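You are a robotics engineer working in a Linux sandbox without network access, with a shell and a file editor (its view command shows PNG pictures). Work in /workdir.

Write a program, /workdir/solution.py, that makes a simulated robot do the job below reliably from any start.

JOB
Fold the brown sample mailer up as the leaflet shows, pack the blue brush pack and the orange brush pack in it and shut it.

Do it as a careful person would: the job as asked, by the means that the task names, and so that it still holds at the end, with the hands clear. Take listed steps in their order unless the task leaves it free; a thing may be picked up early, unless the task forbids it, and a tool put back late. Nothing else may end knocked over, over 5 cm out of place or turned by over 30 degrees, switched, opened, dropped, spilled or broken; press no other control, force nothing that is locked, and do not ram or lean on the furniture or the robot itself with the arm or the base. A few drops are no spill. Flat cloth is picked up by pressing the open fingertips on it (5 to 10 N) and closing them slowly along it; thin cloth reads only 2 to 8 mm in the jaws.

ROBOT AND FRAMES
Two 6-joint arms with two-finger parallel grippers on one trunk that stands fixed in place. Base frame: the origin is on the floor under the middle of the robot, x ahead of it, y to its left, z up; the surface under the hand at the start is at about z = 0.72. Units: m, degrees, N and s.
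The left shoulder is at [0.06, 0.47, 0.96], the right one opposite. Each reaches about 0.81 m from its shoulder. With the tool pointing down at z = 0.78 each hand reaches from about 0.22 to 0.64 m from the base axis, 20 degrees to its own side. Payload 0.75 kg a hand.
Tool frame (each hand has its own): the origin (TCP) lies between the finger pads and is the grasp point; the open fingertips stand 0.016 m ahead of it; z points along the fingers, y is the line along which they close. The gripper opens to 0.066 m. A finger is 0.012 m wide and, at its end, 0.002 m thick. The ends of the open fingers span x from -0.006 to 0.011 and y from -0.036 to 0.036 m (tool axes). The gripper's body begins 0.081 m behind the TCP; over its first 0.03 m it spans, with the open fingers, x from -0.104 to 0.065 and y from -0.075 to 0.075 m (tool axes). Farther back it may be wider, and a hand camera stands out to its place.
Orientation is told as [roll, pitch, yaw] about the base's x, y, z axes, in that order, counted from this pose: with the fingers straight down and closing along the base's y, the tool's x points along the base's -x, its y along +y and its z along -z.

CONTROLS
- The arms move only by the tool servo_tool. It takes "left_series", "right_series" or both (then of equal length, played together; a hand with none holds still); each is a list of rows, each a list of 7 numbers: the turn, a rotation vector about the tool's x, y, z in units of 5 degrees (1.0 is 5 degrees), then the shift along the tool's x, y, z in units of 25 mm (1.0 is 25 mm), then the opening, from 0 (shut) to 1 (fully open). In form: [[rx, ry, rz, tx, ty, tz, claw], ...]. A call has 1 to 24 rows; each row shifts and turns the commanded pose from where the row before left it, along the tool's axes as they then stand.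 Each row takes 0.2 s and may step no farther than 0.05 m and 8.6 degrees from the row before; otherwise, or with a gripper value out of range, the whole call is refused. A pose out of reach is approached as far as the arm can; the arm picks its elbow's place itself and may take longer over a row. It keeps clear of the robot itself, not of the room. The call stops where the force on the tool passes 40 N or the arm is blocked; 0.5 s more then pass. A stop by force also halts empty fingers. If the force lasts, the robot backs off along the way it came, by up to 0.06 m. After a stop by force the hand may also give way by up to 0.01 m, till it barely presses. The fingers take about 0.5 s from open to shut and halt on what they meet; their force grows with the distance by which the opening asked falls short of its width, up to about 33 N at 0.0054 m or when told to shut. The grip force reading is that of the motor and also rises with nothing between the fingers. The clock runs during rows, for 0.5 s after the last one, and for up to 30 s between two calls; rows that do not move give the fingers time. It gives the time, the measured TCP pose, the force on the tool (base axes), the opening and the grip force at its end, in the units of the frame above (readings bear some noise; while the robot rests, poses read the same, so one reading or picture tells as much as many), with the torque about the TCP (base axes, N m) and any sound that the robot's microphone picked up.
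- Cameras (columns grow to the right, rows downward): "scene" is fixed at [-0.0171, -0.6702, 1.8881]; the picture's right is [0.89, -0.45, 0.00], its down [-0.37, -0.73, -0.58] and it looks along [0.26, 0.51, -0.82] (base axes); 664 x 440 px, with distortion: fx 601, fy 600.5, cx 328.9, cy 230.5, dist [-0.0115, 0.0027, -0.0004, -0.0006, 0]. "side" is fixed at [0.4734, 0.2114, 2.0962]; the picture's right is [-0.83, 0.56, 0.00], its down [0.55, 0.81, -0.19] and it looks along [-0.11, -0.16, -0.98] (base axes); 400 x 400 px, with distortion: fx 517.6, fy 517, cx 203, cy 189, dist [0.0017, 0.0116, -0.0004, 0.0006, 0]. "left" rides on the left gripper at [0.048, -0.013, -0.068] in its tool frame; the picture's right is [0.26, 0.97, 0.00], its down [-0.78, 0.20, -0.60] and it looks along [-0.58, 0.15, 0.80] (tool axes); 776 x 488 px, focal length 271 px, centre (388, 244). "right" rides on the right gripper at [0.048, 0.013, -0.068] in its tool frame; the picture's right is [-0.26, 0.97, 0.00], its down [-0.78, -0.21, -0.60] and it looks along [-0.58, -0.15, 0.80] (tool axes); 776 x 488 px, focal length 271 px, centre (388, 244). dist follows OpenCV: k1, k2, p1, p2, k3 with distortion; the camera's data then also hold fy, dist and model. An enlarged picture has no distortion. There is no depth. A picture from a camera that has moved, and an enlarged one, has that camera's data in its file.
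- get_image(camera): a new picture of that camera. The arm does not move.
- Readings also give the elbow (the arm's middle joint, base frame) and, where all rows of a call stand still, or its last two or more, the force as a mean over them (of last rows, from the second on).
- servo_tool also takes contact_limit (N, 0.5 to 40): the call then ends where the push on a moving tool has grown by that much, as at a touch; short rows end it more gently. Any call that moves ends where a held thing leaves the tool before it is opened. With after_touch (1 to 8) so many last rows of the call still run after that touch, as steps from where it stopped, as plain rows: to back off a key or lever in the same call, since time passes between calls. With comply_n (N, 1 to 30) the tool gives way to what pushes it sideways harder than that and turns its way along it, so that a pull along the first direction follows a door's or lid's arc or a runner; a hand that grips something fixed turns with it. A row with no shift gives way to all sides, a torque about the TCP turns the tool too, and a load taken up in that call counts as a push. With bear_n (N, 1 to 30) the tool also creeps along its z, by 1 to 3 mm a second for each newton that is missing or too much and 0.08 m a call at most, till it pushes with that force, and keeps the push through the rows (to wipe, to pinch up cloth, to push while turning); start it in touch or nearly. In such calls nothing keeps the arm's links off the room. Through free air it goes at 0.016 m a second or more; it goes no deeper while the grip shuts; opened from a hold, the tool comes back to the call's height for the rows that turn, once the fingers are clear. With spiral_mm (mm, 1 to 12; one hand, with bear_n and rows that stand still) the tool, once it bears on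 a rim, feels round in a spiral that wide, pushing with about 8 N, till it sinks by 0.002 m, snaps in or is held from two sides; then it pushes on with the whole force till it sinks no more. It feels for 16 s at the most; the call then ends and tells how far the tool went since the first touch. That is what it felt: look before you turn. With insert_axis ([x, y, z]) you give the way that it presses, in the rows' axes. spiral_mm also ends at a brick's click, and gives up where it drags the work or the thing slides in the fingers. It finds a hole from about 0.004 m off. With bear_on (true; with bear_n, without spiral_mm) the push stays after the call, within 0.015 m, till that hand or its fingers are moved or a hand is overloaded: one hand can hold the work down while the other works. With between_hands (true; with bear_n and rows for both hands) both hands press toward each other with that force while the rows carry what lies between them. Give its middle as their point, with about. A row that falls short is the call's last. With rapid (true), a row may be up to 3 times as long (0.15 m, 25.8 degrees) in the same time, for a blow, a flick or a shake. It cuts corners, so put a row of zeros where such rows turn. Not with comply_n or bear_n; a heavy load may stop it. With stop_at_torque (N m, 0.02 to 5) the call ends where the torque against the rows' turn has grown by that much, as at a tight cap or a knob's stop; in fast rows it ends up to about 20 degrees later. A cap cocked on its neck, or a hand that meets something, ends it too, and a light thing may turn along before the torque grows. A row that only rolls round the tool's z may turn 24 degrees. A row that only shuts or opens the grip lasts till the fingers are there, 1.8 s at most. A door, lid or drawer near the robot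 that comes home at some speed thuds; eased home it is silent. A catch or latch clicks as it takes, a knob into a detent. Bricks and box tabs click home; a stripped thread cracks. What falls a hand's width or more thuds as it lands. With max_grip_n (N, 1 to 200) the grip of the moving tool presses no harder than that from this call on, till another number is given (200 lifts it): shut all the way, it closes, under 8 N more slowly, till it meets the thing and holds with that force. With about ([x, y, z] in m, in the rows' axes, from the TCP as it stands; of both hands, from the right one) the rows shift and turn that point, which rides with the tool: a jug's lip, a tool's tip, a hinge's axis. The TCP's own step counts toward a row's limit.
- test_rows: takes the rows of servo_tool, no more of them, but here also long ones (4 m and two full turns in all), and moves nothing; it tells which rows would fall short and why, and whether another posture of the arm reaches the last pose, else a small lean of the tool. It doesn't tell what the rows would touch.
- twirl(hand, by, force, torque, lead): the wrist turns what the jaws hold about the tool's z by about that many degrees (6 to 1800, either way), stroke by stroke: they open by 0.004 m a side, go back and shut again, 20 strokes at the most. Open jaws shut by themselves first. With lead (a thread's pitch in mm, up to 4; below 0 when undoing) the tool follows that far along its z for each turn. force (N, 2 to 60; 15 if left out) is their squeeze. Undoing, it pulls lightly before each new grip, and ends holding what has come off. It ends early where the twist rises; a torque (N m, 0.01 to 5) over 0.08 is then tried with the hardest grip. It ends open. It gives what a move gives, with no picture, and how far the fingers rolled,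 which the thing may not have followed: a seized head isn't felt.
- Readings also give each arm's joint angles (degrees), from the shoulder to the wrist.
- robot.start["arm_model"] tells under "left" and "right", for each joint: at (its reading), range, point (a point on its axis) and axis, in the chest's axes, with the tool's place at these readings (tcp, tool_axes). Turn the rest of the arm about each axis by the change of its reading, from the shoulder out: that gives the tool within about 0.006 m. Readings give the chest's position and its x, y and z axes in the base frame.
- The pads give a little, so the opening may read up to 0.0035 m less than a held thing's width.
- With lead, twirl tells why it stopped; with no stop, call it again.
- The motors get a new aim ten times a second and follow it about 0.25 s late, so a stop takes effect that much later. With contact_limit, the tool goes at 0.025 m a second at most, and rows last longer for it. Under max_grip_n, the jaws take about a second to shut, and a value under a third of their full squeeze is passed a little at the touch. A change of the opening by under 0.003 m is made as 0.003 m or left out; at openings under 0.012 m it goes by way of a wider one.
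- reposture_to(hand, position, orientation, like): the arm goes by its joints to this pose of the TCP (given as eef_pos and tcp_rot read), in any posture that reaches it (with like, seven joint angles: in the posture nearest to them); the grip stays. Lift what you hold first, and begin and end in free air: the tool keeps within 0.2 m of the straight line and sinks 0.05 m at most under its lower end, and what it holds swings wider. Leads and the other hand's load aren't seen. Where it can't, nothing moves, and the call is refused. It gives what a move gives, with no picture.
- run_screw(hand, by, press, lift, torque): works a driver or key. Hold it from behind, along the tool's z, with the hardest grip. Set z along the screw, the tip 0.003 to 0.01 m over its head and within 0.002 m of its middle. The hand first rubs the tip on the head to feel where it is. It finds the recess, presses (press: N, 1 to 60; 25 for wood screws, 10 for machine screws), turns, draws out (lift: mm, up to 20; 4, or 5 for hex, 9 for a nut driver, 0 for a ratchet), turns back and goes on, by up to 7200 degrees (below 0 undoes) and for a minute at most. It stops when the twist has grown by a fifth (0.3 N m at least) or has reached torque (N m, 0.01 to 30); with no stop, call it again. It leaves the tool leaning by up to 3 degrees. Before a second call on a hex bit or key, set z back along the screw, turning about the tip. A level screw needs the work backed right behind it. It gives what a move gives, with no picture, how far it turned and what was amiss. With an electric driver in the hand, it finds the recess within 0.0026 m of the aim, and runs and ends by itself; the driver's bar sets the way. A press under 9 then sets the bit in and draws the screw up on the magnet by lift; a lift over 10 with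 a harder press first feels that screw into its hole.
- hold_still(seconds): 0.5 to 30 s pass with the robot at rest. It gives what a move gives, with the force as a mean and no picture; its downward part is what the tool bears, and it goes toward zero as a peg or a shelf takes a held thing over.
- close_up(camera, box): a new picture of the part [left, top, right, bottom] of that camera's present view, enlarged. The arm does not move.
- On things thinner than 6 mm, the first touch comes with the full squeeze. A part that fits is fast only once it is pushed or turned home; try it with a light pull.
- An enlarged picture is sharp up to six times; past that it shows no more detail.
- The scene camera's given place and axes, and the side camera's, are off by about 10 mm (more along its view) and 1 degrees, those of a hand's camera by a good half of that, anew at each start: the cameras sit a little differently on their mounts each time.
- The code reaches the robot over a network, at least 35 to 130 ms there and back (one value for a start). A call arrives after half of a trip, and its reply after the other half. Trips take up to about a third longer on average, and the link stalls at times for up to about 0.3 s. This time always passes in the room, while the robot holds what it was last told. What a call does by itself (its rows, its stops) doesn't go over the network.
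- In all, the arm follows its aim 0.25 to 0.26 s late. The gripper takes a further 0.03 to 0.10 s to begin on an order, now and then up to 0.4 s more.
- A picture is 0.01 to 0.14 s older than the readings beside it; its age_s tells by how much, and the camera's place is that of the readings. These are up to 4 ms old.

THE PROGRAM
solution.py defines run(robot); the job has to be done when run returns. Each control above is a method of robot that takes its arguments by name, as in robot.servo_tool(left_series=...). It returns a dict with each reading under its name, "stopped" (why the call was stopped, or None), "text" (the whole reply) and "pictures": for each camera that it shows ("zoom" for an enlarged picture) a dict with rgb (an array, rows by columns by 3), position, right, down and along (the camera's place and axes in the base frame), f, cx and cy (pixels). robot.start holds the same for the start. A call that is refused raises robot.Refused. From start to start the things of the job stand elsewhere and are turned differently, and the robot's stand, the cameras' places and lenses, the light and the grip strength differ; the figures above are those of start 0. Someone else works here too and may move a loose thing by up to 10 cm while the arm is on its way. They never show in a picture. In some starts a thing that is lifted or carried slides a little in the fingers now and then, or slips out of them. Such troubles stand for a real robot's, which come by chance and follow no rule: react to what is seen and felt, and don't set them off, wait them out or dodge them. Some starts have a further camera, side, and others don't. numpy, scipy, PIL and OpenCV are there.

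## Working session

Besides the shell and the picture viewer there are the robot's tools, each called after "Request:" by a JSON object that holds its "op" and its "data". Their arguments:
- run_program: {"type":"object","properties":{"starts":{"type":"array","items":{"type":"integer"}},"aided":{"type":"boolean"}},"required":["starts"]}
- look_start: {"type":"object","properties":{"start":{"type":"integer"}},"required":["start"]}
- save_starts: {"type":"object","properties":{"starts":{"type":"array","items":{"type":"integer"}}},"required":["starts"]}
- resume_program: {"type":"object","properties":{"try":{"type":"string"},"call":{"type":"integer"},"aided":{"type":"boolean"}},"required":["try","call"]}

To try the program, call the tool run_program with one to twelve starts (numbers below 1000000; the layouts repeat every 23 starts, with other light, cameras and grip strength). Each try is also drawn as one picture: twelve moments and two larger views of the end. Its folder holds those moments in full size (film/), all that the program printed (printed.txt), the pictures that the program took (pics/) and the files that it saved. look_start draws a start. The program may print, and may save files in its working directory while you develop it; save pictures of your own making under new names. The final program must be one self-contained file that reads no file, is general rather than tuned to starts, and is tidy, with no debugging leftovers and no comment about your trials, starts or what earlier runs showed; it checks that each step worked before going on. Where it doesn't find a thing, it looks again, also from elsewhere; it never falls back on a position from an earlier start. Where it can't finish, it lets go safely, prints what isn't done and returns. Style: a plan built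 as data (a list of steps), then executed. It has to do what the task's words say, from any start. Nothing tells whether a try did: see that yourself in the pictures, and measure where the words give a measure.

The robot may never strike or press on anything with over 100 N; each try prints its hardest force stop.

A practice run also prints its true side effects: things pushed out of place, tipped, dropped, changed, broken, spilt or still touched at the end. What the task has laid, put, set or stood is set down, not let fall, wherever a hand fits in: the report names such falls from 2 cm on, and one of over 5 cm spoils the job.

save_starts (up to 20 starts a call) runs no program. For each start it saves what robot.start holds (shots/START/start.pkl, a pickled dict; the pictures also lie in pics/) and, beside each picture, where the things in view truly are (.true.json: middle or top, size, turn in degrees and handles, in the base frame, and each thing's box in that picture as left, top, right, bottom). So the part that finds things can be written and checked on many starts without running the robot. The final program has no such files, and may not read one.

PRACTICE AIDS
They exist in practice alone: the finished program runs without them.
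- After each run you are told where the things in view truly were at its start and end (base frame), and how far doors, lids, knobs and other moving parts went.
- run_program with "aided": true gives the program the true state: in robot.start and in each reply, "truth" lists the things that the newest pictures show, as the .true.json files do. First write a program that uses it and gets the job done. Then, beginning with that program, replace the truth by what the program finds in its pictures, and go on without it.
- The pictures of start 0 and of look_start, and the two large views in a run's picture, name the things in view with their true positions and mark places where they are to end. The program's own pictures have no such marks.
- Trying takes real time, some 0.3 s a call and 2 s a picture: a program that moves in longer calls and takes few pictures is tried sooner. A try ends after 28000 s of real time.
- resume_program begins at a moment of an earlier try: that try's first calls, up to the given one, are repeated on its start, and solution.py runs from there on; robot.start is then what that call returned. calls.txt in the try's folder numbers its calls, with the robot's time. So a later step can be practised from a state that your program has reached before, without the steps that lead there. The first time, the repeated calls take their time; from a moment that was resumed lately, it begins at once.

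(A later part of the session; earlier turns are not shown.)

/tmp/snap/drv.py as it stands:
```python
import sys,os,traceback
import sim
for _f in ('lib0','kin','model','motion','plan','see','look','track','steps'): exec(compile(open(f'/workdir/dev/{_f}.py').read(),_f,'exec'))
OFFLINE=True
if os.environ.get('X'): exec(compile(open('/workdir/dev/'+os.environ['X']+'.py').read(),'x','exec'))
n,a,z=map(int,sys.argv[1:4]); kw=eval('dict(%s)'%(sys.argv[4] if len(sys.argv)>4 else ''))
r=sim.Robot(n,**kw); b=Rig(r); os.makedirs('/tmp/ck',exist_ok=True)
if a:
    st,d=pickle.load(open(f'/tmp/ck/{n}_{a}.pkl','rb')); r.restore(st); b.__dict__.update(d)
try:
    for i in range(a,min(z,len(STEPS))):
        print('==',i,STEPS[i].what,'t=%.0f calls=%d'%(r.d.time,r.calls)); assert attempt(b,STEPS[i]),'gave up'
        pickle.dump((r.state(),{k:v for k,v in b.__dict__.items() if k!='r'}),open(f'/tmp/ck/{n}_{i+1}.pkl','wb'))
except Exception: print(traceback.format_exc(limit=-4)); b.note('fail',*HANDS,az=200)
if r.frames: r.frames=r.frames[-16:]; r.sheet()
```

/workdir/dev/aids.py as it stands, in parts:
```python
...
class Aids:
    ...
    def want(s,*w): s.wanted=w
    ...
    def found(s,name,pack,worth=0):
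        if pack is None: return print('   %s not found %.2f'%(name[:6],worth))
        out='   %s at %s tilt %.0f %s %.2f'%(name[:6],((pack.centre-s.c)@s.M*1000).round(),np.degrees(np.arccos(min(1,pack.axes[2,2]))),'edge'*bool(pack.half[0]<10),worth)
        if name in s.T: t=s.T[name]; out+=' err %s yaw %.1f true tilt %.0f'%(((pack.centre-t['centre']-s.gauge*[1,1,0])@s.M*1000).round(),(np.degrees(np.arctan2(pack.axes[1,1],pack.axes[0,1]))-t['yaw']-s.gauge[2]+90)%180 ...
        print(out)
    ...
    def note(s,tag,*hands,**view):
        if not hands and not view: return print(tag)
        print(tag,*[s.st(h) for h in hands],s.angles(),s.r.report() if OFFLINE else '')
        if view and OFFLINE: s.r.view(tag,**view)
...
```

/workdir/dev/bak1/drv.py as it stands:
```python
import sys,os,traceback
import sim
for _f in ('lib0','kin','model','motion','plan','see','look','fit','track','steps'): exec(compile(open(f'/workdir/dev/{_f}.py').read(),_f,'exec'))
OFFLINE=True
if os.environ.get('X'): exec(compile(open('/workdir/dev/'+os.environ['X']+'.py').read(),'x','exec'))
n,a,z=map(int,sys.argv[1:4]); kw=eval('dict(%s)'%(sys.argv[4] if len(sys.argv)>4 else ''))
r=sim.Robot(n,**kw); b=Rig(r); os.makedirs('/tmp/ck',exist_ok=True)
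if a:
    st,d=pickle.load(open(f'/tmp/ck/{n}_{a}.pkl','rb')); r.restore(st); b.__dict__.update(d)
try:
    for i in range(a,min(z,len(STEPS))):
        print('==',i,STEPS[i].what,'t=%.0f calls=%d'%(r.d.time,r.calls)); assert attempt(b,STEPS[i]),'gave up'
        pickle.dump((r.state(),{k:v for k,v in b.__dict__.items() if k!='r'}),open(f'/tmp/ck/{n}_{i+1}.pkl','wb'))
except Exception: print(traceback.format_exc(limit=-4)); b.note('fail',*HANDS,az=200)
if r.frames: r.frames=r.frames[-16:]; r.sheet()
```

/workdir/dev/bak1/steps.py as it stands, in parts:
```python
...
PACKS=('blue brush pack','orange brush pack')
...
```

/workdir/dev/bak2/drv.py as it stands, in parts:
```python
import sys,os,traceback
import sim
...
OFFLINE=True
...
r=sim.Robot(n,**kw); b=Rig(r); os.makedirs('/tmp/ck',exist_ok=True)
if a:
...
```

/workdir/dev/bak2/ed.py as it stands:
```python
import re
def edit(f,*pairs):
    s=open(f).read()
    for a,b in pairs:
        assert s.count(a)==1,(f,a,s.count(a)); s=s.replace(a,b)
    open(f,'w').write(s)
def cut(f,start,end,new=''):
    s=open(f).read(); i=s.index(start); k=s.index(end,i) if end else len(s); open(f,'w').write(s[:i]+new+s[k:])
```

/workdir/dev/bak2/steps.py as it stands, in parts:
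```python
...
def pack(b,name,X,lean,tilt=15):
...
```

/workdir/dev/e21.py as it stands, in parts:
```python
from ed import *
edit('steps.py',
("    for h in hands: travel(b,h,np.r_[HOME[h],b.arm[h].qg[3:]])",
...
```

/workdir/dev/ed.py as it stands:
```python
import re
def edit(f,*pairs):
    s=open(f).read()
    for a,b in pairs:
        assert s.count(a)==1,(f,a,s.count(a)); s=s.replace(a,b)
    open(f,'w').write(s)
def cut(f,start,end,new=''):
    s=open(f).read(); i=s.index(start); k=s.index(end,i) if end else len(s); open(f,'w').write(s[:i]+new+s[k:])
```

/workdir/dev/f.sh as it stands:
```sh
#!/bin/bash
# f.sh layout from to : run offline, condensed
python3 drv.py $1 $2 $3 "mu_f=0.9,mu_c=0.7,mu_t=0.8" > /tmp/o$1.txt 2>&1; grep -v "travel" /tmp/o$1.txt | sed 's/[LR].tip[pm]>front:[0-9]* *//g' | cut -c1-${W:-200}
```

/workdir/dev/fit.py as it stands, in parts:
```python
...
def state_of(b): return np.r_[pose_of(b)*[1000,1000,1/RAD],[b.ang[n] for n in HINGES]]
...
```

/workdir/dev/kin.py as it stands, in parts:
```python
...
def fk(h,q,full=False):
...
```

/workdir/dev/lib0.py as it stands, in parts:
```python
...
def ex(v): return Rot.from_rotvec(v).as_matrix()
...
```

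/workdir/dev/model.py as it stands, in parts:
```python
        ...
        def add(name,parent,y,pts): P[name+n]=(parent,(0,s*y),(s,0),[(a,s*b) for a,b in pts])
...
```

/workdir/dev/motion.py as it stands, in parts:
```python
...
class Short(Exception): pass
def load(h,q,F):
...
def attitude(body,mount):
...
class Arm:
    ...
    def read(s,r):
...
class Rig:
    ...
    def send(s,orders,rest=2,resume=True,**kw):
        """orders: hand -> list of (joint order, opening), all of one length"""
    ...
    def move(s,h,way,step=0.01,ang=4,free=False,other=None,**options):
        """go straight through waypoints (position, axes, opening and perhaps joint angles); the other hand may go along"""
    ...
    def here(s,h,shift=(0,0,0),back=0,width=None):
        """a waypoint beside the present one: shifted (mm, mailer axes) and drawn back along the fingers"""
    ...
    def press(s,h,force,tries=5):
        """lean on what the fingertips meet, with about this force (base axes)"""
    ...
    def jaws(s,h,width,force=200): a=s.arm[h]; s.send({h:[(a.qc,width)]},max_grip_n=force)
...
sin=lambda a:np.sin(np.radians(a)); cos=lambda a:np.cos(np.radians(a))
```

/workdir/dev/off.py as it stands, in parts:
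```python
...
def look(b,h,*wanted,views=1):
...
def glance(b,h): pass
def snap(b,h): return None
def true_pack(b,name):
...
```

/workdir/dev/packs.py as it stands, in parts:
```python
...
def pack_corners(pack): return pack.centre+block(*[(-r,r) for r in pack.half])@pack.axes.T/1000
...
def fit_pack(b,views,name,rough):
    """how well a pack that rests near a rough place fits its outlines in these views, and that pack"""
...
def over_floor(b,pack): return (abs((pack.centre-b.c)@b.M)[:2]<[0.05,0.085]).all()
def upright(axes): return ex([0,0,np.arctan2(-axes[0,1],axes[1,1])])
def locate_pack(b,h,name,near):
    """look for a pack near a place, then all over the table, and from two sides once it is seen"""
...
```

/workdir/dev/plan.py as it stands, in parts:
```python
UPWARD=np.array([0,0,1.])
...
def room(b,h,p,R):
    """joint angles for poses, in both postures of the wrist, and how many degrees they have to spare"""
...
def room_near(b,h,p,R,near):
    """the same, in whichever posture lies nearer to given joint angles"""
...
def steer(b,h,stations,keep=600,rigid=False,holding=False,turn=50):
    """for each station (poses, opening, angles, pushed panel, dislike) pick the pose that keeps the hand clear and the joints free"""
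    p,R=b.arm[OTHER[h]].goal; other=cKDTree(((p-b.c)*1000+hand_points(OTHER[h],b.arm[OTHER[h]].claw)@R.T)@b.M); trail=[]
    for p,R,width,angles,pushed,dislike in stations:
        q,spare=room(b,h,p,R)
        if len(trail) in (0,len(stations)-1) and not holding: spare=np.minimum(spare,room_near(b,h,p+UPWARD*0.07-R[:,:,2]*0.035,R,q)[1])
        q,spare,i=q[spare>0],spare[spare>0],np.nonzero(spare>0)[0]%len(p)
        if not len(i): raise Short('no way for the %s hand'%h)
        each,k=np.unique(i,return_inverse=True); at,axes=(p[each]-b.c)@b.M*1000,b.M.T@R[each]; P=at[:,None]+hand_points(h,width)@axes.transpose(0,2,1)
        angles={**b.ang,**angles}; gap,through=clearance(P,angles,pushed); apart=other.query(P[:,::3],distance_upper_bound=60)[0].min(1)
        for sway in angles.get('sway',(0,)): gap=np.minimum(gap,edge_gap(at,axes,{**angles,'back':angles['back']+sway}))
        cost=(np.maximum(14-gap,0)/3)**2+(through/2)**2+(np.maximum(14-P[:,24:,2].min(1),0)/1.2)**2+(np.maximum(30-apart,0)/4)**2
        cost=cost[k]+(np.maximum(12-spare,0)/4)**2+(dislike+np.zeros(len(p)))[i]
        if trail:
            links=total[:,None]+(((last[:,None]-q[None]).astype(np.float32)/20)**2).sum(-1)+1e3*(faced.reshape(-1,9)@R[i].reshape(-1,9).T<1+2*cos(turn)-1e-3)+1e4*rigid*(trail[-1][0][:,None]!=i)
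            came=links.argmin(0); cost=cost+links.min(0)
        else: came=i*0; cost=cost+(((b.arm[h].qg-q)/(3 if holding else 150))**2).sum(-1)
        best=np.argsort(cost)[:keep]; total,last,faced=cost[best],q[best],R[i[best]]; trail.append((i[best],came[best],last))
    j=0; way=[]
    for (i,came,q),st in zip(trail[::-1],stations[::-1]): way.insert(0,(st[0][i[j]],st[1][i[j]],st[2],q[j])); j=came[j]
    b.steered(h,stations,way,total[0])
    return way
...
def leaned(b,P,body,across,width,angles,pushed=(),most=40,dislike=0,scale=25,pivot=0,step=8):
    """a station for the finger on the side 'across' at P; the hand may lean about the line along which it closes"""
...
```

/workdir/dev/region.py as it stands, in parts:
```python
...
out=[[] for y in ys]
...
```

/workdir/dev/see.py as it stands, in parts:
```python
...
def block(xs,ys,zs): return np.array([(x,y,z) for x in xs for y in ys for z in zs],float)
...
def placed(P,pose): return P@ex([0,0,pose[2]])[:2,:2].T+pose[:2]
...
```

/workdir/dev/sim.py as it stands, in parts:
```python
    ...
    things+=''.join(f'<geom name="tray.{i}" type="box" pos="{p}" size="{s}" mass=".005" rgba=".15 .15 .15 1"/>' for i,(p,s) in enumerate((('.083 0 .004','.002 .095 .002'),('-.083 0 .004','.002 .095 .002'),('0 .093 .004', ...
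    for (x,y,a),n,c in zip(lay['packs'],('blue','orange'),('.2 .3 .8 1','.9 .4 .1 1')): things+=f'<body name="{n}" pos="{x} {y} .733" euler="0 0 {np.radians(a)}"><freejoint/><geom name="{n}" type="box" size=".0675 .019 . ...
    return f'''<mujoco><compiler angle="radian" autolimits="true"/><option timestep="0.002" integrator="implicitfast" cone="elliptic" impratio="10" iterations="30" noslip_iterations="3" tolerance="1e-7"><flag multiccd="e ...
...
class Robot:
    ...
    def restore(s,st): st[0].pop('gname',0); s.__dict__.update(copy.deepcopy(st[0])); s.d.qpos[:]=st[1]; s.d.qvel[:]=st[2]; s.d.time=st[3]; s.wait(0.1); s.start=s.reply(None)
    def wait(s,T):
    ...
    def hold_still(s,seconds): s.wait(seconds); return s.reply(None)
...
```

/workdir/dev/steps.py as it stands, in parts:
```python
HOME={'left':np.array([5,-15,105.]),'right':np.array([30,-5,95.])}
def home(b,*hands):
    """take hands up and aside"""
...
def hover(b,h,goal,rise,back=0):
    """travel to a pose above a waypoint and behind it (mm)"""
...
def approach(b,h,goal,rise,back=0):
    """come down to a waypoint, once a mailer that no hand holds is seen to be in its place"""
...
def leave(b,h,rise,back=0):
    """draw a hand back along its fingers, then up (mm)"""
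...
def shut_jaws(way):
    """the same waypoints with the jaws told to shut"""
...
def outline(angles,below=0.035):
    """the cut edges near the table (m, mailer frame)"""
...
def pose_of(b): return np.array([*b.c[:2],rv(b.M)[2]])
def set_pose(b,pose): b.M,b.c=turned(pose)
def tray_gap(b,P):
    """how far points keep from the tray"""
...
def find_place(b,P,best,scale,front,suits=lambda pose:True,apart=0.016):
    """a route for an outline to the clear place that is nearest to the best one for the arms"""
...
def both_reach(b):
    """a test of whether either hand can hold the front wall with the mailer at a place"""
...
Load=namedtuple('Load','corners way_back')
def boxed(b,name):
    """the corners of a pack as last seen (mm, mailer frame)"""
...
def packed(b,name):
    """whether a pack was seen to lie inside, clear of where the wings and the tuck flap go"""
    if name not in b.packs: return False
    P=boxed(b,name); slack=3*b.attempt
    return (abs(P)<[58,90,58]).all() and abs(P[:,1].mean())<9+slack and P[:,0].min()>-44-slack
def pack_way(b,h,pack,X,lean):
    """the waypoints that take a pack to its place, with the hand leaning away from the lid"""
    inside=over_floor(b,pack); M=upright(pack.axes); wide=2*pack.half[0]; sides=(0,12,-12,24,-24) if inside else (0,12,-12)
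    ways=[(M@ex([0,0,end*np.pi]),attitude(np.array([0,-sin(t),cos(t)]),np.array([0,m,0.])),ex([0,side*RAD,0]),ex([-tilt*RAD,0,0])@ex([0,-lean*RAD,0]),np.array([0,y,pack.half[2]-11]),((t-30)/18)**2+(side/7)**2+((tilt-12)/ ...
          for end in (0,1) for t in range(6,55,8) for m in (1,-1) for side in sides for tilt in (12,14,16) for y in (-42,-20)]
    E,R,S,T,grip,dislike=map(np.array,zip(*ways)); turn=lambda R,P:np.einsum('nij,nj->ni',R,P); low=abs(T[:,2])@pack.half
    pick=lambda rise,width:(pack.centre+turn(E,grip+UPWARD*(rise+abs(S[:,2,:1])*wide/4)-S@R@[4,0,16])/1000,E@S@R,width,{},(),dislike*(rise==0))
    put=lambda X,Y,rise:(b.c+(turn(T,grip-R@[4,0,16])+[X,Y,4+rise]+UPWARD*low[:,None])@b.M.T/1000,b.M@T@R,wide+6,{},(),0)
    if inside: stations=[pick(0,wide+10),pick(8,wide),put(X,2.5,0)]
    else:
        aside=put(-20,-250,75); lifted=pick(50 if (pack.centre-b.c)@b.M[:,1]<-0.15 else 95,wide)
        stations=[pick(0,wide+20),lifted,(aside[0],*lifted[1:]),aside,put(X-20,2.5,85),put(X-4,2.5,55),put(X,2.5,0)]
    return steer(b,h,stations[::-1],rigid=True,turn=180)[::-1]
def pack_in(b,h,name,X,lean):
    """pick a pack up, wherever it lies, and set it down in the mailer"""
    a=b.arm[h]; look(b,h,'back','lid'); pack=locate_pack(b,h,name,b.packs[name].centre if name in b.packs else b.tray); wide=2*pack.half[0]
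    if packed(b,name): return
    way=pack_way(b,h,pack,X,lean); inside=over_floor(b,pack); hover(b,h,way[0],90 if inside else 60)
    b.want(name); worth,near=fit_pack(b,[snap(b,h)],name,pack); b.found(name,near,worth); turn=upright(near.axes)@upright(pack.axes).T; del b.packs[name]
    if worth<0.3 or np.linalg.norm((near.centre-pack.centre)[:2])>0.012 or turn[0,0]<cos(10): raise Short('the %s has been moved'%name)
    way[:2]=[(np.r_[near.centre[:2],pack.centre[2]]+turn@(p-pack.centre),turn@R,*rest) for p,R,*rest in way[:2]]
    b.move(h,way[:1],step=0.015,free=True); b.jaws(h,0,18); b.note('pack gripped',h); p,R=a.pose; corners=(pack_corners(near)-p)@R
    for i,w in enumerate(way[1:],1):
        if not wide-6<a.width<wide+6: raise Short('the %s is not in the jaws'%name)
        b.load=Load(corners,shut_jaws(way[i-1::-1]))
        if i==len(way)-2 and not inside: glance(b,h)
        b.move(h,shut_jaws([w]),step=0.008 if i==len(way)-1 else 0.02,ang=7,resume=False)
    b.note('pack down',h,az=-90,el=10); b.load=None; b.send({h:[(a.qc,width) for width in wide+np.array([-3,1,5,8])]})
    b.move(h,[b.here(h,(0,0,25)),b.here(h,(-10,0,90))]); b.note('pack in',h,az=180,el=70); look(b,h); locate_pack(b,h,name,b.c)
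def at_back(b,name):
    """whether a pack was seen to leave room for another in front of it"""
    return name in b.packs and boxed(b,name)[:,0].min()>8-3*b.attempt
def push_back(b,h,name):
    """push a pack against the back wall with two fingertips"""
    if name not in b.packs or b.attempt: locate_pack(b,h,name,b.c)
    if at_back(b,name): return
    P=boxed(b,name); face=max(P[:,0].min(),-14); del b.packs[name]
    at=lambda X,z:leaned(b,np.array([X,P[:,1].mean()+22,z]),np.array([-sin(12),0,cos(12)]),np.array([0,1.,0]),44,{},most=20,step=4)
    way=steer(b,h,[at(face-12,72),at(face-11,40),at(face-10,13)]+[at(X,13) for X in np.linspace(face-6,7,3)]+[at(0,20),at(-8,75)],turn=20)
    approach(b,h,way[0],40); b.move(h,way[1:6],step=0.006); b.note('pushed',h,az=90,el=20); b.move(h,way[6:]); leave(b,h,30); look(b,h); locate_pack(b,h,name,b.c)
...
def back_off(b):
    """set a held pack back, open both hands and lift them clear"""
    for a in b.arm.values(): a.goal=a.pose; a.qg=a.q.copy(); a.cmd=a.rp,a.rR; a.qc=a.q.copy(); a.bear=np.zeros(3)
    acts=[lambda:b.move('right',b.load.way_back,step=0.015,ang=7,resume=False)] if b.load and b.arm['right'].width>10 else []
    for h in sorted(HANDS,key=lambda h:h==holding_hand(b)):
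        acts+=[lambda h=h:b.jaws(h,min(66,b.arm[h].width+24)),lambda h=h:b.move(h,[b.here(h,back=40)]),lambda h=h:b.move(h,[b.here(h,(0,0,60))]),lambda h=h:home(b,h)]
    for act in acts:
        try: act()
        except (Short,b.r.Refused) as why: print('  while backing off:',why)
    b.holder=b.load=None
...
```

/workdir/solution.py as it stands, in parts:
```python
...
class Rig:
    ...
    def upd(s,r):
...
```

View /workdir/pics/m.png

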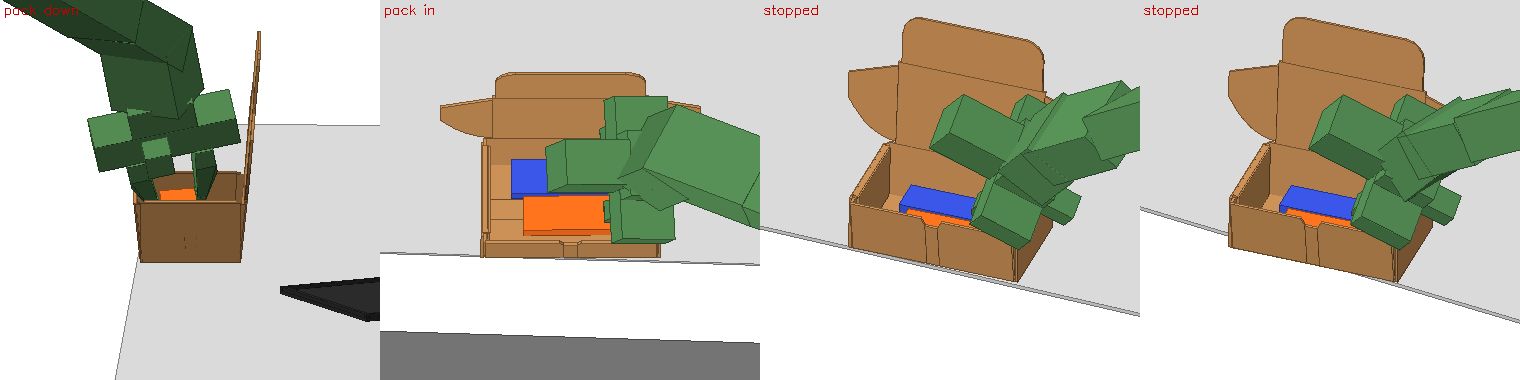

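```bash
cd /workdir/dev; cat > e22.py <<'EOF'
from ed import *
cut('steps.py','def pack_way(','def at_back(','''def pack_way(b,h,pack,X,lean):
    """the waypoints that take a pack to its place, with the hand leaning away from the lid"""
    M=upright(pack.axes); wide=2*pack.half[0]
    ways=[(M@ex([0,0,end*np.pi]),attitude(np.array([0,-sin(t),cos(t)]),np.array([0,m,0.])),ex([0,side*RAD,0]),ex([-tilt*RAD,0,0])@ex([0,-lean*RAD,0]),np.array([0,y,pack.half[2]-11]),((t-30)/18)**2+(side/4)**2+((tilt-12)/3)**2+(y/50)**2)
          for end in (0,1) for t in range(6,55,8) for m in (1,-1) for side in (0,7,-7,14,-14) for tilt in (12,16) for y in (-42,-20)]
    E,R,S,T,grip,dislike=map(np.array,zip(*ways)); turn=lambda R,P:np.einsum('nij,nj->ni',R,P); low=abs(T[:,2])@pack.half
    pick=lambda rise,width:(pack.centre+turn(E,grip+UPWARD*(rise+abs(S[:,2,:1])*wide/4)-S@R@[4,0,16])/1000,E@S@R,width,{},(),dislike*(rise==0))
    put=lambda X,Y,rise:(b.c+(turn(T,grip-R@[4,0,16])+[X,Y,4+rise]+UPWARD*low[:,None])@b.M.T/1000,b.M@T@R,wide+6,{},(),0)
    aside=put(-20,-250,75); lifted=pick(50 if (pack.centre-b.c)@b.M[:,1]<-0.15 else 95,wide)
    return steer(b,h,[pick(0,wide+20),lifted,(aside[0],*lifted[1:]),aside,put(X-20,2,85),put(X-4,2,55),put(X,2,0)],keep=1200,rigid=True,turn=180)
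def two_tips(b,P,width):
    """a station for both fingertips, side by side along the packs, round a point inside the mailer"""
    return leaned(b,P+np.array([0,width/2,0]),np.array([-sin(12),0,cos(12)]),np.array([0,1.,0]),width,{},most=20,step=4)
def drag_pack(b,h,name):
    """draw a pack away from the walls with two fingertips on its top"""
    P=boxed(b,name); top=P[np.argsort(P[:,2])[4:]].mean(0); shift=np.array([max(0,-35-P[:,0].min()),-top[1],0]); del b.packs[name]; top[0]=np.clip(top[0],-18,22)
    way=steer(b,h,[two_tips(b,Q,30) for Q in ((top[0]-10,top[1],78),top+UPWARD*4,top+shift)],rigid=True)
    approach(b,h,way[0],40); b.move(h,way[1:2]); b.press(h,(0,0,-4)); b.move(h,[b.here(h,shift*1.1)],step=0.003); b.note('dragged',h,az=180,el=70); leave(b,h,40,60)
def carry_pack(b,h,name,X,lean):
    """pick a pack up and set it down in the mailer"""
    a=b.arm[h]; pack=b.packs.pop(name); wide=2*pack.half[0]; way=pack_way(b,h,pack,X,lean); hover(b,h,way[0],60)
    b.want(name); worth,near=fit_pack(b,[snap(b,h)],name,pack); b.found(name,near,worth); turn=upright(near.axes)@upright(pack.axes).T
    if worth<0.3 or np.linalg.norm((near.centre-pack.centre)[:2])>0.012 or turn[0,0]<cos(10): raise Short('the %s has been moved'%name)
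    way[:2]=[(np.r_[near.centre[:2],pack.centre[2]]+turn@(p-pack.centre),turn@R,*rest) for p,R,*rest in way[:2]]
    b.move(h,way[:1],step=0.015,free=True); b.jaws(h,0,18); b.note('pack gripped',h); p,R=a.pose; corners=(pack_corners(near)-p)@R
    for i,w in enumerate(way[1:],1):
        if not wide-6<a.width<wide+6: raise Short('the %s is not in the jaws'%name)
        b.load=Load(corners,shut_jaws(way[i-1::-1]))
        if i==len(way)-2: glance(b,h)
        b.move(h,shut_jaws([w]),step=0.008 if i==len(way)-1 else 0.02,ang=7,resume=False)
    b.note('pack down',h,az=-90,el=10); b.load=None; b.send({h:[(a.qc,width) for width in wide+np.array([-3,1,5,8])]})
    b.move(h,[b.here(h,(0,0,25)),b.here(h,(-10,0,90))]); b.note('pack in',h,az=180,el=70)
def pack_in(b,h,name,X,lean):
    """bring a pack to its place in the mailer, wherever it lies"""
    look(b,h,'back','lid'); pack=locate_pack(b,h,name,b.packs[name].centre if name in b.packs else b.tray)
    if packed(b,name): return
    drag_pack(b,h,name) if over_floor(b,pack) else carry_pack(b,h,name,X,lean)
    look(b,h); locate_pack(b,h,name,b.c)
''')
edit('steps.py',("del b.packs[name]\n    at=lambda X,z:leaned(b,np.array([X,P[:,1].mean()+22,z]),np.array([-sin(12),0,cos(12)]),np.array([0,1.,0]),44,{},most=20,step=4)","del b.packs[name]; at=lambda X,z:two_tips(b,(X,P[:,1].mean(),z),44)"))
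edit('plan.py',("    j=0; way=[]\n","    if total[0]>1e4: raise Short('no way for the %s hand'%h)\n    j=0; way=[]\n"))
EOF
python3 e22.py; cat > t27.py <<'EOF'
import sys,os,time
sys.argv=['x','0','0','0','mu_f=0.9']
exec(open('drv.py').read().split("n,a,z=")[0])
for n in range(23):
    r=sim.Robot(n); b=Rig(r)
    try: st,d=pickle.load(open(f'{CK}/{n}_15.pkl','rb'))
    except Exception: print(n,'no ck'); continue
    r.restore(st); b.__dict__.update(d); b.seen=state_of(b); b.upd(r.hold_still(seconds=0.5))
    route=find_place(b,outline(b.ang,0.008),(0.345,0.155,3),(0.02,0.03,6),0.14,both_reach(b),0.008)
    if route: set_pose(b,route[-1])
    a=b.arm['left']; a.qg=np.r_[HOME['left'],0,90,45]; a.goal=fk('left',a.qg); out=[]
    b.steered=lambda h,st,way,cost:out.append('%.0f'%cost)
    for name,X,lean in ((PACKS[0],6,24),(PACKS[1],-11,12)):
        t0=time.time(); pack=true_pack(b,name)
        try:
            way=pack_way(b,'right',pack,X,lean); R=pack.axes.T@way[0][1]; p=pack.axes.T@(way[0][0]+way[0][1]@[.004,0,.016]-pack.centre)*1000
            out[-1]+=' side %.0f t %.0f y %.0f'%(np.degrees(np.arcsin(R[2,1])),np.degrees(np.arccos(-R[2,2])),p[1])
        except Short as e: out.append('NOWAY')
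        out[-1]='%s %-28s %.1fs'%(pack.centre[:2].round(2),out[-1],time.time()-t0)
    print(n,(pose_of(b)*[1,1,57.3]).round(2),*out)
EOF
python3 t27.py
```

```text
0 [0.34 0.15 2.  ] [ 0.36 -0.28] 54 side -7 t 31 y 42         1.0s [ 0.43 -0.33] 49 side -7 t 31 y 42         0.9s
1 [0.34 0.15 2.  ] [ 0.5  -0.06] 61 side 0 t 22 y 42          0.9s [ 0.52 -0.14] 79 side -0 t 38 y 20         0.8s
2 [0.34 0.15 2.  ] [ 0.43 -0.06] 69 side 0 t 22 y 42          1.0s [ 0.42 -0.14] 67 side -7 t 39 y 42         1.0s
3 [0.34 0.15 2.  ] [ 0.42 -0.16] 43 side -0 t 22 y -42        0.9s [ 0.35 -0.12] 47 side -0 t 22 y -42        0.8s
4 [0.34 0.15 2.  ] [ 0.53 -0.28] 68 side 0 t 30 y 42          1.1s [ 0.6  -0.24] 94 side 14 t 26 y 42         0.8s
5 [0.34 0.15 2.  ] [ 0.42 -0.19] 63 side 0 t 30 y 42          1.1s [ 0.47 -0.13] 65 side 7 t 31 y 42          0.9s
6 [0.34 0.15 2.  ] [ 0.41 -0.2 ] 50 side -0 t 30 y -42        1.1s [ 0.34 -0.22] 39 side -0 t 38 y -42        1.0s
7 [0.34 0.15 2.  ] [ 0.4 -0.2] 48 side 0 t 22 y 42          1.0s [ 0.47 -0.24] 41 side -7 t 31 y 42         0.9s
8 [0.37 0.15 0.  ] [ 0.56 -0.06] 61 side 7 t 31 y -42         0.8s [ 0.48 -0.06] 40 side -0 t 30 y -42        0.8s
9 [0.34 0.15 2.  ] [ 0.54 -0.15] 42 side -7 t 31 y -42        0.9s [ 0.48 -0.09] 39 side -7 t 31 y -42        0.8s
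10 [0.34 0.15 2.  ] [ 0.38 -0.26] 49 side 0 t 30 y 42          1.1s [ 0.46 -0.27] 39 side 0 t 30 y 42          1.0s
11 [0.34 0.15 2.  ] [ 0.39 -0.18] 70 side -0 t 22 y -42        0.9s [ 0.41 -0.1 ] 67 side 7 t 39 y -42         0.9s
12 [0.34 0.15 2.  ] [ 0.47 -0.23] 54 side 0 t 30 y -42         1.0s [ 0.4  -0.26] 40 side 0 t 38 y -42         1.0s
13 [0.34 0.15 2.  ] [ 0.42 -0.21] 49 side -7 t 31 y 42         0.9s [ 0.49 -0.26] 43 side -7 t 31 y 42         0.9s
14 [0.34 0.15 2.  ] [ 0.57 -0.22] 64 side 7 t 23 y -42         0.8s [ 0.56 -0.14] 60 side -0 t 38 y -42        0.8s
15 [0.34 0.15 2.  ] [ 0.47 -0.16] 79 side -0 t 22 y -42        0.9s [ 0.5  -0.09] 97 side 7 t 39 y -20         0.9s
16 [0.34 0.15 2.  ] [ 0.44 -0.27] 53 side -7 t 31 y -42        0.9s [ 0.37 -0.23] 53 side -7 t 39 y -42        0.8s
17 [0.34 0.15 2.  ] [ 0.53 -0.19] 70 side 7 t 31 y 42          0.9s [ 0.6  -0.15] NOWAY                        0.7s
18 [0.34 0.15 2.  ] [ 0.42 -0.22] 55 side 0 t 30 y 42          1.1s [ 0.48 -0.18] 47 side 0 t 30 y 42          1.0s
19 [0.34 0.15 2.  ] [ 0.48 -0.27] 64 side -0 t 22 y -42        1.0s [ 0.48 -0.19] 62 side -0 t 38 y -42        0.9s
20 [0.34 0.15 2.  ] [ 0.49 -0.05] 35 side 0 t 30 y 42          0.8s [ 0.56 -0.1 ] 40 side 0 t 30 y 42          0.8s
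21 [0.34 0.15 2.  ] [ 0.46 -0.16] 60 side 0 t 30 y -42         1.1s [ 0.4  -0.21] 42 side 0 t 38 y -42         1.0s
22 [0.34 0.15 2.  ] [ 0.44 -0.04] 81 side -7 t 23 y 42         1.0s [ 0.42 -0.12] 67 side -7 t 39 y 42         0.9s
```

```bash
cd /workdir/dev; cat > t28.py <<'EOF'
import sys,os,time
exec(open('drv.py').read().split("n,a,z=")[0])
n=17
r=sim.Robot(n); b=Rig(r); st,d=pickle.load(open(f'{CK}/{n}_18.pkl','rb'))
r.restore(st); b.__dict__.update(d); b.seen=state_of(b); b.upd(r.hold_still(seconds=0.5))
keys=[(end,t,m,side,tilt,y) for end in (0,1) for t in range(6,55,8) for m in (1,-1) for side in (0,7,-7,14,-14) for tilt in (12,16) for y in (-42,-20)]
def steer(b,h,stations,**kw):
    ok=[]
    for k,(p,R,*_) in enumerate(stations):
        q,spare=room(b,h,p,R)
        if k in (0,len(stations)-1): spare=np.minimum(spare,room_near(b,h,p+UPWARD*0.07-R[:,:,2]*0.035,R,q)[1])
        o=(spare.reshape(2,-1)>0).any(0); ok.append(o); print(k,o.sum(),sorted({(keys[i][:3]) for i in np.nonzero(o)[0]}) if k in(0,1,6) else '')
    print(np.all(ok,0).sum())
pack=true_pack(b,PACKS[1]); print(pack.centre,pack.axes[:,1]); pack_way(b,'right',pack,-11,12)
EOF
python3 t28.py
```

```text
[ 0.603 -0.146  0.733] [ 0.5002 -0.8659  0.    ]
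0 24 [(0, 6, -1), (0, 6, 1), (0, 14, 1), (1, 6, -1), (1, 6, 1), (1, 14, -1), (1, 14, 1)]
1 44 [(0, 6, -1), (0, 6, 1), (0, 14, -1), (0, 14, 1), (0, 22, -1), (0, 22, 1), (1, 6, -1), (1, 6, 1), (1, 14, -1), (1, 14, 1), (1, 22, -1), (1, 22, 1)]
2 560 
3 560 
4 350 
5 330 
6 320 [(0, 22, -1), (0, 22, 1), (0, 30, -1), (0, 30, 1), (0, 38, -1), (0, 38, 1), (0, 46, -1), (0, 46, 1), (0, 54, -1), (0, 54, 1), (1, 22, -1), (1, 22, 1), (1, 30, -1), (1, 30, 1), (1, 38, -1), (1, 38, 1), (1, 46, -1), (1, 46, 1), (1, 54, -1), (1, 54, 1)]
0
```

```bash
cd /workdir/dev; cat > e23.py <<'EOF'
from ed import *
edit('steps.py',
('def pack_way(b,h,pack,X,lean):\n    """the waypoints that take a pack to its place, with the hand leaning away from the lid"""','def pack_way(b,h,pack,place,lean,tilts):\n    """the waypoints that take a pack to a place (mm, mailer frame), far end first and with the hand leaning away from the lid"""'),
("for tilt in (12,16) for y in (-42,-20)]","for tilt in tilts for y in (-42,-20)]"),("((tilt-12)/3)**2","((tilt-tilts[0])/3)**2"),
("    put=lambda X,Y,rise:(b.c+(turn(T,grip-R@[4,0,16])+[X,Y,4+rise]+UPWARD*low[:,None])@b.M.T/1000,b.M@T@R,wide+6,{},(),0)\n    aside=put(-20,-250,75);",
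 "    put=lambda P:(b.c+(turn(T,grip-R@[4,0,16])+P+UPWARD*low[:,None])@b.M.T/1000,b.M@T@R,wide+6,{},(),0)\n    aside=put((-20,-250,80));"),
("aside,put(X-20,2,85),put(X-4,2,55),put(X,2,0)],keep=1200,rigid=True,turn=180)\n",
 '''aside]+[put(np.add(place,over)) for over in ((-20,0,85),(-4,0,55),0)],keep=1200,rigid=True,turn=180)
def stopover(b):
    """a free place on the table between the hands (mm, mailer frame)"""
    places=block(range(-80,121,10),range(-420,-199,10),(1,)); room=block((-35,0,35),np.linspace(-75,75,7),(0,))
    for place in places[np.argsort(np.linalg.norm(places-[-20,-250,0],axis=1))]:
        if tray_gap(b,placed((place+room)[:,:2]/1000,pose_of(b)))>0.012: return place
    raise Short('no free place on the table')
'''),
('"""pick a pack up and set it down in the mailer"""','"""pick a pack up and set it down in the mailer or, where no grip serves at both ends, on the table nearer to it"""'),
("wide=2*pack.half[0]; way=pack_way(b,h,pack,X,lean); hover(b,h,way[0],60)\n    b.want(name);","wide=2*pack.half[0]\n    try: way=pack_way(b,h,pack,(X,2,4),lean,(12,16))\n    except Short: way=pack_way(b,h,pack,stopover(b),0,(0,))\n    hover(b,h,way[0],60); b.want(name);"),
)
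EOF
python3 e23.py; ./f.sh 17 18 19 | head -40
```

```text
== 18 pack the orange brush pack t=486 calls=230 real 0
   orange at [ 251. -305.   13.] tilt 0  0.00 err [0. 0. 0.] yaw 0.0 true tilt 0
   steer 45 (15,-128,120) (6,-90,90) (6,-90,90)
   orange at [ 251. -305.   13.] tilt 0  1.00 err [0. 0. 0.] yaw 0.0 true tilt 0
pack gripped r[ 260 -322   13] F[0 1 0] w40  |m [0 0] 0 t0 R.tipp>orange:8 R.tipm>orange:9
pack down r[ -20 -270   10] F[-3 -1  5] w40  |m [0 0] 0 t0 R.tipp>orange:11 R.tipm>orange:9
pack in r[ -30 -270   98] F[0 0 0] w46  |m [0 0] 0 t0 R.tipp>orange:11 R.tipm>orange:8
   orange at [ -21. -249.    9.] tilt 0  0.00 err [0. 0. 0.] yaw -0.0 true tilt 0
  not yet
   orange at [ -21. -249.    9.] tilt 0  0.00 err [0. 0. 0.] yaw -0.0 true tilt 0
   steer 35 (30,-89,-89) (21,-120,-84) (21,-120,-84)
   orange at [ -21. -249.    9.] tilt 0  1.00 err [0. 0. 0.] yaw -0.0 true tilt 0
pack gripped r[ -21 -291    7] F[0 0 0] w38  |m [0 0] 0 t0 R.tipp>orange:9 R.tipm>orange:9
pack down r[-11 -40  36] F[0 0 0] w38  |m [0 0] 0 t0 R.tipp>orange:9 R.tipm>orange:9
pack in r[-21 -39 127] F[0 0 0] w46  |m [-1  0] -0 t0 R.tipp>orange:9 R.tipm>orange:9 R.finm>front:1
   orange at [-10.  -2.  12.] tilt 0  0.00 err [0. 0. 0.] yaw 0.0 true tilt 0
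```

```bash
cd /workdir/dev; cat > x9.py <<'EOF'
_pi=pack_in
def pack_in2(b,h,name,X,lean):
    if not b.attempt:
        j=b.r.m.body(name.split()[0]).jntadr[0]; k=b.r.m.jnt_qposadr[j]; b.r.d.qpos[k:k+3]=b.c+b.M@np.array(eval(os.environ['AT']))/1000; q=Rot.from_matrix(b.M@ex([0,0,np.pi/2])).as_quat(); b.r.d.qpos[k+3:k+7]=np.roll(q,1); b.wait(0.5)
    _pi(b,h,name,X,lean)
for i in (16,18): PLAN[i]=PLAN[i]._replace(act=pack_in2)
EOF
for at in "(-30,-17,13)" "(-12,16,13)"; do AT=$at NOSAVE=1 X=x9 ./f.sh 12 18 19; done;  AT="(25,-16,13)" NOSAVE=1 X=x9 ./f.sh 1 16 18
```

```text
== 18 pack the orange brush pack t=495 calls=239 real 0
   orange at [-30. -17.  12.] tilt 0  0.00 err [0. 0. 0.] yaw 0.0 true tilt 0
   Short Short no way for the right hand [('pack_in2', 5), ('pack_in', 337), ('drag_pack', 315), ('steer', 53)]
stopped l[159 318 397] F[0 0 0] w44 r[ 147 -397  405] F[0 0 0] w46  |m [0 0] -0 t0 
  stopped: no way for the right hand
   orange at [-30. -17.  12.] tilt 0  0.00 err [0. 0. 0.] yaw -0.0 true tilt 0
   Short Short no way for the right hand [('pack_in2', 5), ('pack_in', 337), ('drag_pack', 315), ('steer', 53)]
stopped l[108 328 359] F[0 0 0] w66 r[ 108 -420  365] F[0 0 0] w66  |m [0 0] 0 t0 
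  stopped: no way for the right hand
   orange at [-30. -17.  12.] tilt 0  0.00 err [0. 0. 0.] yaw 0.0 true tilt 0
   Short Short no way for the right hand [('pack_in2', 5), ('pack_in', 337), ('drag_pack', 315), ('steer', 53)]
stopped l[ 42 337 337] F[0 0 0] w66 r[  53 -451  337] F[0 0 0] w66  |m [0 0] 0 t0 
  stopped: no way for the right hand
   orange at [-30. -17.  12.] tilt 0  0.00 err [0. 0. 0.] yaw 0.0 true tilt 0
== 18 pack the orange brush pack t=495 calls=239 real 0
   orange at [-12.  16.  12.] tilt 0  0.00 err [0. 0. 0.] yaw 0.0 true tilt 0
   Short Short no way for the right hand [('pack_in2', 5), ('pack_in', 337), ('drag_pack', 315), ('steer', 53)]
stopped l[159 318 397] F[0 0 0] w44 r[ 147 -397  405] F[0 0 0] w46  |m [0 0] 0 t0 
  stopped: no way for the right hand
   orange at [-12.  16.  12.] tilt 0  0.00 err [0. 0. 0.] yaw -0.0 true tilt 0
   Short Short no way for the right hand [('pack_in2', 5), ('pack_in', 337), ('drag_pack', 315), ('steer', 53)]
stopped l[108 328 359] F[0 0 0] w66 r[ 108 -420  365] F[0 0 0] w66  |m [0 0] -0 t0 
  stopped: no way for the right hand
   orange at [-12.  16.  12.] tilt 0  0.00 err [0. 0. 0.] yaw 0.0 true tilt 0
   Short Short no way for the right hand [('pack_in2', 5), ('pack_in', 337), ('drag_pack', 315), ('steer', 53)]
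stopped l[ 42 337 337] F[0 0 0] w66 r[  53 -451  337] F[0 0 0] w66  |m [0 0] 0 t0 
  stopped: no way for the right hand
   orange at [-12.  16.  12.] tilt 0  0.00 err [0. 0. 0.] yaw 0.0 true tilt 0
== 16 pack the blue brush pack t=447 calls=215 real 0
   blue b at [ 25. -16.  12.] tilt 0  0.00 err [0. 0. 0.] yaw -0.0 true tilt 0
   Short Short no way for the right hand [('pack_in2', 5), ('pack_in', 337), ('drag_pack', 315), ('steer', 53)]
stopped l[161 222 417] F[0 0 0] w30 r[  -7 -181  116] F[0 0 0] w32 front=84 |m [0 0] 0 t0 
  stopped: no way for the right hand
   blue b at [ 25. -16.  12.] tilt 0  0.00 err [0. 0. 0.] yaw 0.0 true tilt 0
   Short Short no way for the right hand [('pack_in2', 5), ('pack_in', 337), ('drag_pack', 315), ('steer', 53)]
stopped l[115 220 376] F[0 0 0] w54 r[  93 -505  359] F[0 0 0] w56  |m [0 0] 0 t0 
  stopped: no way for the right hand
   blue b at [ 25. -16.  12.] tilt 0  0.00 err [0. 0. 0.] yaw 0.0 true tilt 0
   Short Short no way for the right hand [('pack_in2', 5), ('pack_in', 337), ('drag_pack', 315), ('steer', 53)]
stopped l[ 54 223 348] F[0 0 0] w66 r[  36 -540  351] F[0 0 0] w66  |m [0 0] 0 t0 
  stopped: no way for the right hand
  while backing off: the right arm is at a joint limit
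   blue b at [ 25. -16.  12.] tilt 0  0.00 err [0. 0. 0.] yaw 0.0 true tilt 0
== 17 push the blue brush pack to the back t=490 calls=242 real 5
   steer 9 (16,-180,180) (16,-180,180) (16,-180,180)
pushed l[  7 -16  13] F[0 0 0] w44  |m [0 0] 0 t0 L.tipm>blue:3 L.tipp>blue:0
   blue b at [ 30. -16.  12.] tilt 0  0.00 err [0. 0. 0.] yaw 0.0 true tilt 0
```

```bash
cd /workdir/dev; cat > e24.py <<'EOF'
from ed import *
edit('steps.py',
("    drag_pack(b,h,name) if over_floor(b,pack) else carry_pack(b,h,name,X,lean)\n","    if over_floor(b,pack): home(b,h); h=OTHER[h]; drag_pack(b,h,name)\n    else: carry_pack(b,h,name,X,lean)\n"),
("    P=boxed(b,name); slack=3*b.attempt\n    return (abs(P)<[58,90,58]).all() and abs(P[:,1].mean())<9+slack and P[:,0].min()>-44-slack","    P=boxed(b,name)\n    return (abs(P)<[58,90,58]).all() and abs(P[:,1].mean())<9+b.attempt and P[:,0].min()>-44-b.attempt"),
("        acts+=[lambda h=h:b.jaws(h,min(66,b.arm[h].width+24)),lambda h=h:b.move(h,[b.here(h,back=40)]),lambda h=h:b.move(h,[b.here(h,(0,0,60))]),lambda h=h:home(b,h)]",
 "        low=b.arm[h].goal[0][2]<TABLE+0.25; acts+=[lambda h=h:b.jaws(h,min(66,b.arm[h].width+24))]\n        acts+=[lambda h=h:b.move(h,[b.here(h,back=40)]),lambda h=h:b.move(h,[b.here(h,(0,0,60))])]*int(low)+[lambda h=h:home(b,h)]"),
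)
EOF
python3 e24.py; for at in "(-30,-17,13)" "(-12,16,13)"; do AT=$at NOSAVE=1 X=x9 ./f.sh 12 18 19; done;  AT="(25,-16,13)" NOSAVE=1 X=x9 ./f.sh 1 16 18
```

```text
== 18 pack the orange brush pack t=495 calls=239 real 0
   orange at [-30. -17.  12.] tilt 0  0.00 err [0. 0. 0.] yaw 0.0 true tilt 0
   steer 1 (8,180,-180)
dragged l[-5  2 21] F[ 0 -2  3] w30  |m [0 0] -0 t0 L.tipp>orange:13
   orange at [-30. -17.  12.] tilt 0  0.00 err [0. 0. 0.] yaw 0.0 true tilt 0
  not yet
   orange at [-30. -17.  12.] tilt 0  0.00 err [0. 0. 0.] yaw 0.0 true tilt 0
   steer 1 (8,-180,180)
dragged l[-4  2 21] F[ 0 -2  2] w30  |m [0 0] -0 t0 L.tipp>orange:12
   orange at [-30. -17.  12.] tilt 0  0.00 err [0. 0. 0.] yaw 0.0 true tilt 0
  not yet
   orange at [-30. -17.  12.] tilt 0  0.00 err [0. 0. 0.] yaw -0.0 true tilt 0
   steer 1 (8,-180,-180)
dragged l[-4  2 21] F[ 0 -2  2] w30  |m [0 0] -0 t0 L.tipp>orange:12
   orange at [-30. -17.  12.] tilt 0  0.00 err [0. 0. 0.] yaw 0.0 true tilt 0
  not yet
   orange at [-30. -17.  12.] tilt 0  0.00 err [0. 0. 0.] yaw 0.0 true tilt 0
   steer 1 (8,180,-180)
dragged l[-4  2 21] F[ 0 -2  2] w30  |m [0 0] -0 t0 L.tipp>orange:12 L.tipm>orange:3
   orange at [-29. -17.  12.] tilt 0  0.00 err [0. 0. 0.] yaw 0.0 true tilt 0
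  not yet
   orange at [-29. -17.  12.] tilt 0  0.00 err [0. 0. 0.] yaw -0.0 true tilt 0
   steer 1 (8,180,180)
dragged l[-5  2 22] F[ 0 -2  3] w30  |m [0 0] -0 t0 L.tipp>orange:12 L.tipm>orange:3
   orange at [-29. -17.  12.] tilt 0  0.00 err [0. 0. 0.] yaw -0.0 true tilt 0
  not yet
Traceback (most recent call last):
  File "/workdir/dev/drv.py", line 12, in <module>
    b.tag=i; print('==',i,PLAN[i].what,'t=%.0f calls=%d real %.0f'%(r.d.time,r.calls,time.time()-t0),flush=True); assert attempt(b,PLAN[i]),'gave up'
                                                                                                                         ~~~~~~~^^^^^^^^^^^
AssertionError: gave up

fail l[-12   3 121] F[0 0 0] w30 r[ 150 -396  405] F[0 0 0] w46  |m [0 0] 0 t0 
== 18 pack the orange brush pack t=495 calls=239 real 0
   orange at [-12.  16.  12.] tilt 0  0.00 err [0. 0. 0.] yaw 0.0 true tilt 0
   steer 1 (8,180,180)
dragged l[-12   7  22] F[-1  8 10] w29  |m [0 0] 0 t0 L.tipp>orange:16
   orange at [-12.  16.  12.] tilt 0  0.00 err [0. 0. 0.] yaw 0.0 true tilt 0
  not yet
   orange at [-12.  16.  12.] tilt 0  0.00 err [0. 0. 0.] yaw -0.0 true tilt 0
   steer 1 (8,-180,-180)
dragged l[-12   7  22] F[-1  8 10] w29  |m [0 0] 0 t0 L.tipp>orange:13
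   orange at [-12.  16.  12.] tilt 0  0.00 err [0. 0. 0.] yaw -0.0 true tilt 0
  not yet
   orange at [-12.  16.  12.] tilt 0  0.00 err [0. 0. 0.] yaw -0.0 true tilt 0
   steer 1 (8,-180,180)
dragged l[-12   7  22] F[-1  8 10] w29  |m [0 0] 0 t0 L.tipp>orange:13
   orange at [-12.  15.  12.] tilt 0  0.00 err [0. 0. 0.] yaw 0.0 true tilt 0
  not yet
   orange at [-12.  15.  12.] tilt 0  0.00 err [0. 0. 0.] yaw 0.0 true tilt 0
   steer 1 (8,180,180)
dragged l[-12   8  22] F[-1  8 10] w29  |m [0 0] 0 t0 L.tipp>orange:16
   orange at [-12.  15.  12.] tilt 0  0.00 err [0. 0. 0.] yaw -0.0 true tilt 0
  not yet
   orange at [-12.  15.  12.] tilt 0  0.00 err [0. 0. 0.] yaw 0.0 true tilt 0
   steer 1 (8,180,180)
dragged l[-12   8  22] F[-1  8 10] w29  |m [0 0] 0 t0 L.tipp>orange:13
   orange at [-12.  15.  12.] tilt 0  0.00 err [0. 0. 0.] yaw -0.0 true tilt 0
  not yet
Traceback (most recent call last):
  File "/workdir/dev/drv.py", line 12, in <module>
    b.tag=i; print('==',i,PLAN[i].what,'t=%.0f calls=%d real %.0f'%(r.d.time,r.calls,time.time()-t0),flush=True); assert attempt(b,PLAN[i]),'gave up'
                                                                                                                         ~~~~~~~^^^^^^^^^^^
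AssertionError: gave up

fail l[-22   1 121] F[0 0 0] w30 r[ 145 -396  405] F[0 0 0] w46  |m [0 0] 0 t0 
== 16 pack the blue brush pack t=447 calls=215 real 0
   blue b at [ 25. -16.  12.] tilt 0  0.00 err [0. 0. 0.] yaw -0.0 true tilt 0
   steer 14 (32,-180,-0)
dragged l[20  0 23] F[ 0 -2  3] w30 front=84 |m [0 0] -0 t0 L.tipm>blue:9 L.tipp>blue:5
   blue b at [ 25. -16.  12.] tilt 0  0.00 err [0. 0. 0.] yaw -0.0 true tilt 0
  not yet
   blue b at [ 25. -16.  12.] tilt 0  0.00 err [0. 0. 0.] yaw -0.0 true tilt 0
   steer 12 (32,-180,0)
dragged l[20  0 23] F[ 0 -2  3] w30  |m [0 0] -0 t0 L.tipm>blue:9 L.tipp>blue:6
   blue b at [ 25. -16.  12.] tilt 0  0.00 err [0. 0. 0.] yaw -0.0 true tilt 0
  not yet
   blue b at [ 25. -16.  12.] tilt 0  0.00 err [0. 0. 0.] yaw 0.0 true tilt 0
   steer 12 (32,180,0)
dragged l[20  0 23] F[ 0 -2  3] w30  |m [0 0] -0 t0 L.tipm>blue:9 L.tipp>blue:5
   blue b at [ 25. -16.  12.] tilt 0  0.00 err [0. 0. 0.] yaw -0.0 true tilt 0
  not yet
   blue b at [ 25. -16.  12.] tilt 0  0.00 err [0. 0. 0.] yaw 0.0 true tilt 0
   steer 12 (32,-180,-0)
dragged l[20  0 23] F[ 0 -2  3] w30  |m [0 0] -0 t0 L.tipm>blue:9 L.tipp>blue:6
   blue b at [ 25. -16.  12.] tilt 0  0.00 err [0. 0. 0.] yaw 0.0 true tilt 0
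  not yet
   blue b at [ 25. -16.  12.] tilt 0  0.00 err [0. 0. 0.] yaw 0.0 true tilt 0
   steer 12 (32,180,-0)
dragged l[20  0 23] F[ 0 -2  3] w30  |m [0 0] -0 t0 L.tipm>blue:9 L.tipp>blue:6
   blue b at [ 25. -16.  12.] tilt 0  0.00 err [0. 0. 0.] yaw 0.0 true tilt 0
  not yet
Traceback (most recent call last):
  File "/workdir/dev/drv.py", line 12, in <module>
    b.tag=i; print('==',i,PLAN[i].what,'t=%.0f calls=%d real %.0f'%(r.d.time,r.calls,time.time()-t0),flush=True); assert attempt(b,PLAN[i]),'gave up'
                                                                                                                         ~~~~~~~^^^^^^^^^^^
AssertionError: gave up

fail l[-10   2 114] F[0 0 0] w30 r[ 134 -483  382] F[0 0 0] w32  |m [0 0] 0 t0 
```

```bash
cd /workdir/dev; sed -i 's/condim="4" priority="2" friction="0.8 0.003"/condim="4" priority="1" friction="0.5 0.003"/' sim.py; (for at in "(-30,-17,13)" "(-12,16,13)"; do AT=$at NOSAVE=1 X=x9 ./f.sh 12 18 19; done;  AT="(25,-16,13)" NOSAVE=1 X=x9 ./f.sh 1 16 17) | grep -E "^(drag|==|   (blue|oran))" | cut -c1-100 | head -24
```

```text
== 18 pack the orange brush pack t=495 calls=239 real 0
   orange at [-30. -17.  12.] tilt 0  0.00 err [0. 0. 0.] yaw -0.0 true tilt 0
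dragged l[-6  3 21] F[-1 -1  4] w30  |m [0 0] -0 t0 L.tipp>orange:13
   orange at [-18.  -9.  12.] tilt 0  0.00 err [0. 0. 0.] yaw -0.0 true tilt 0
== 18 pack the orange brush pack t=495 calls=239 real 0
   orange at [-12.  16.  12.] tilt 0  0.00 err [0. 0. 0.] yaw 0.0 true tilt 0
dragged l[-13   3  22] F[0 3 6] w30  |m [0 0] 0 t0 L.tipp>orange:14
   orange at [-12.   5.  12.] tilt 0  0.00 err [0. 0. 0.] yaw -0.0 true tilt 0
== 16 pack the blue brush pack t=447 calls=215 real 0
   blue b at [ 25. -16.  12.] tilt 0  0.00 err [0. 0. 0.] yaw 0.0 true tilt 0
dragged l[21  1 23] F[ 0 -1  3] w30 front=84 |m [0 0] -0 t0 L.tipm>blue:9 L.tipp>blue:5
   blue b at [ 25. -10.  12.] tilt 0  0.00 err [0. 0. 0.] yaw -0.0 true tilt 0
   blue b at [ 25. -10.  12.] tilt 0  0.00 err [0. 0. 0.] yaw -0.0 true tilt 0
dragged l[21  0 23] F[ 0 -1  3] w30  |m [0 0] -0 t0 L.tipm>blue:9 L.tipp>blue:4
   blue b at [24. -7. 12.] tilt 0  0.00 err [0. 0. 0.] yaw 0.0 true tilt 0
```

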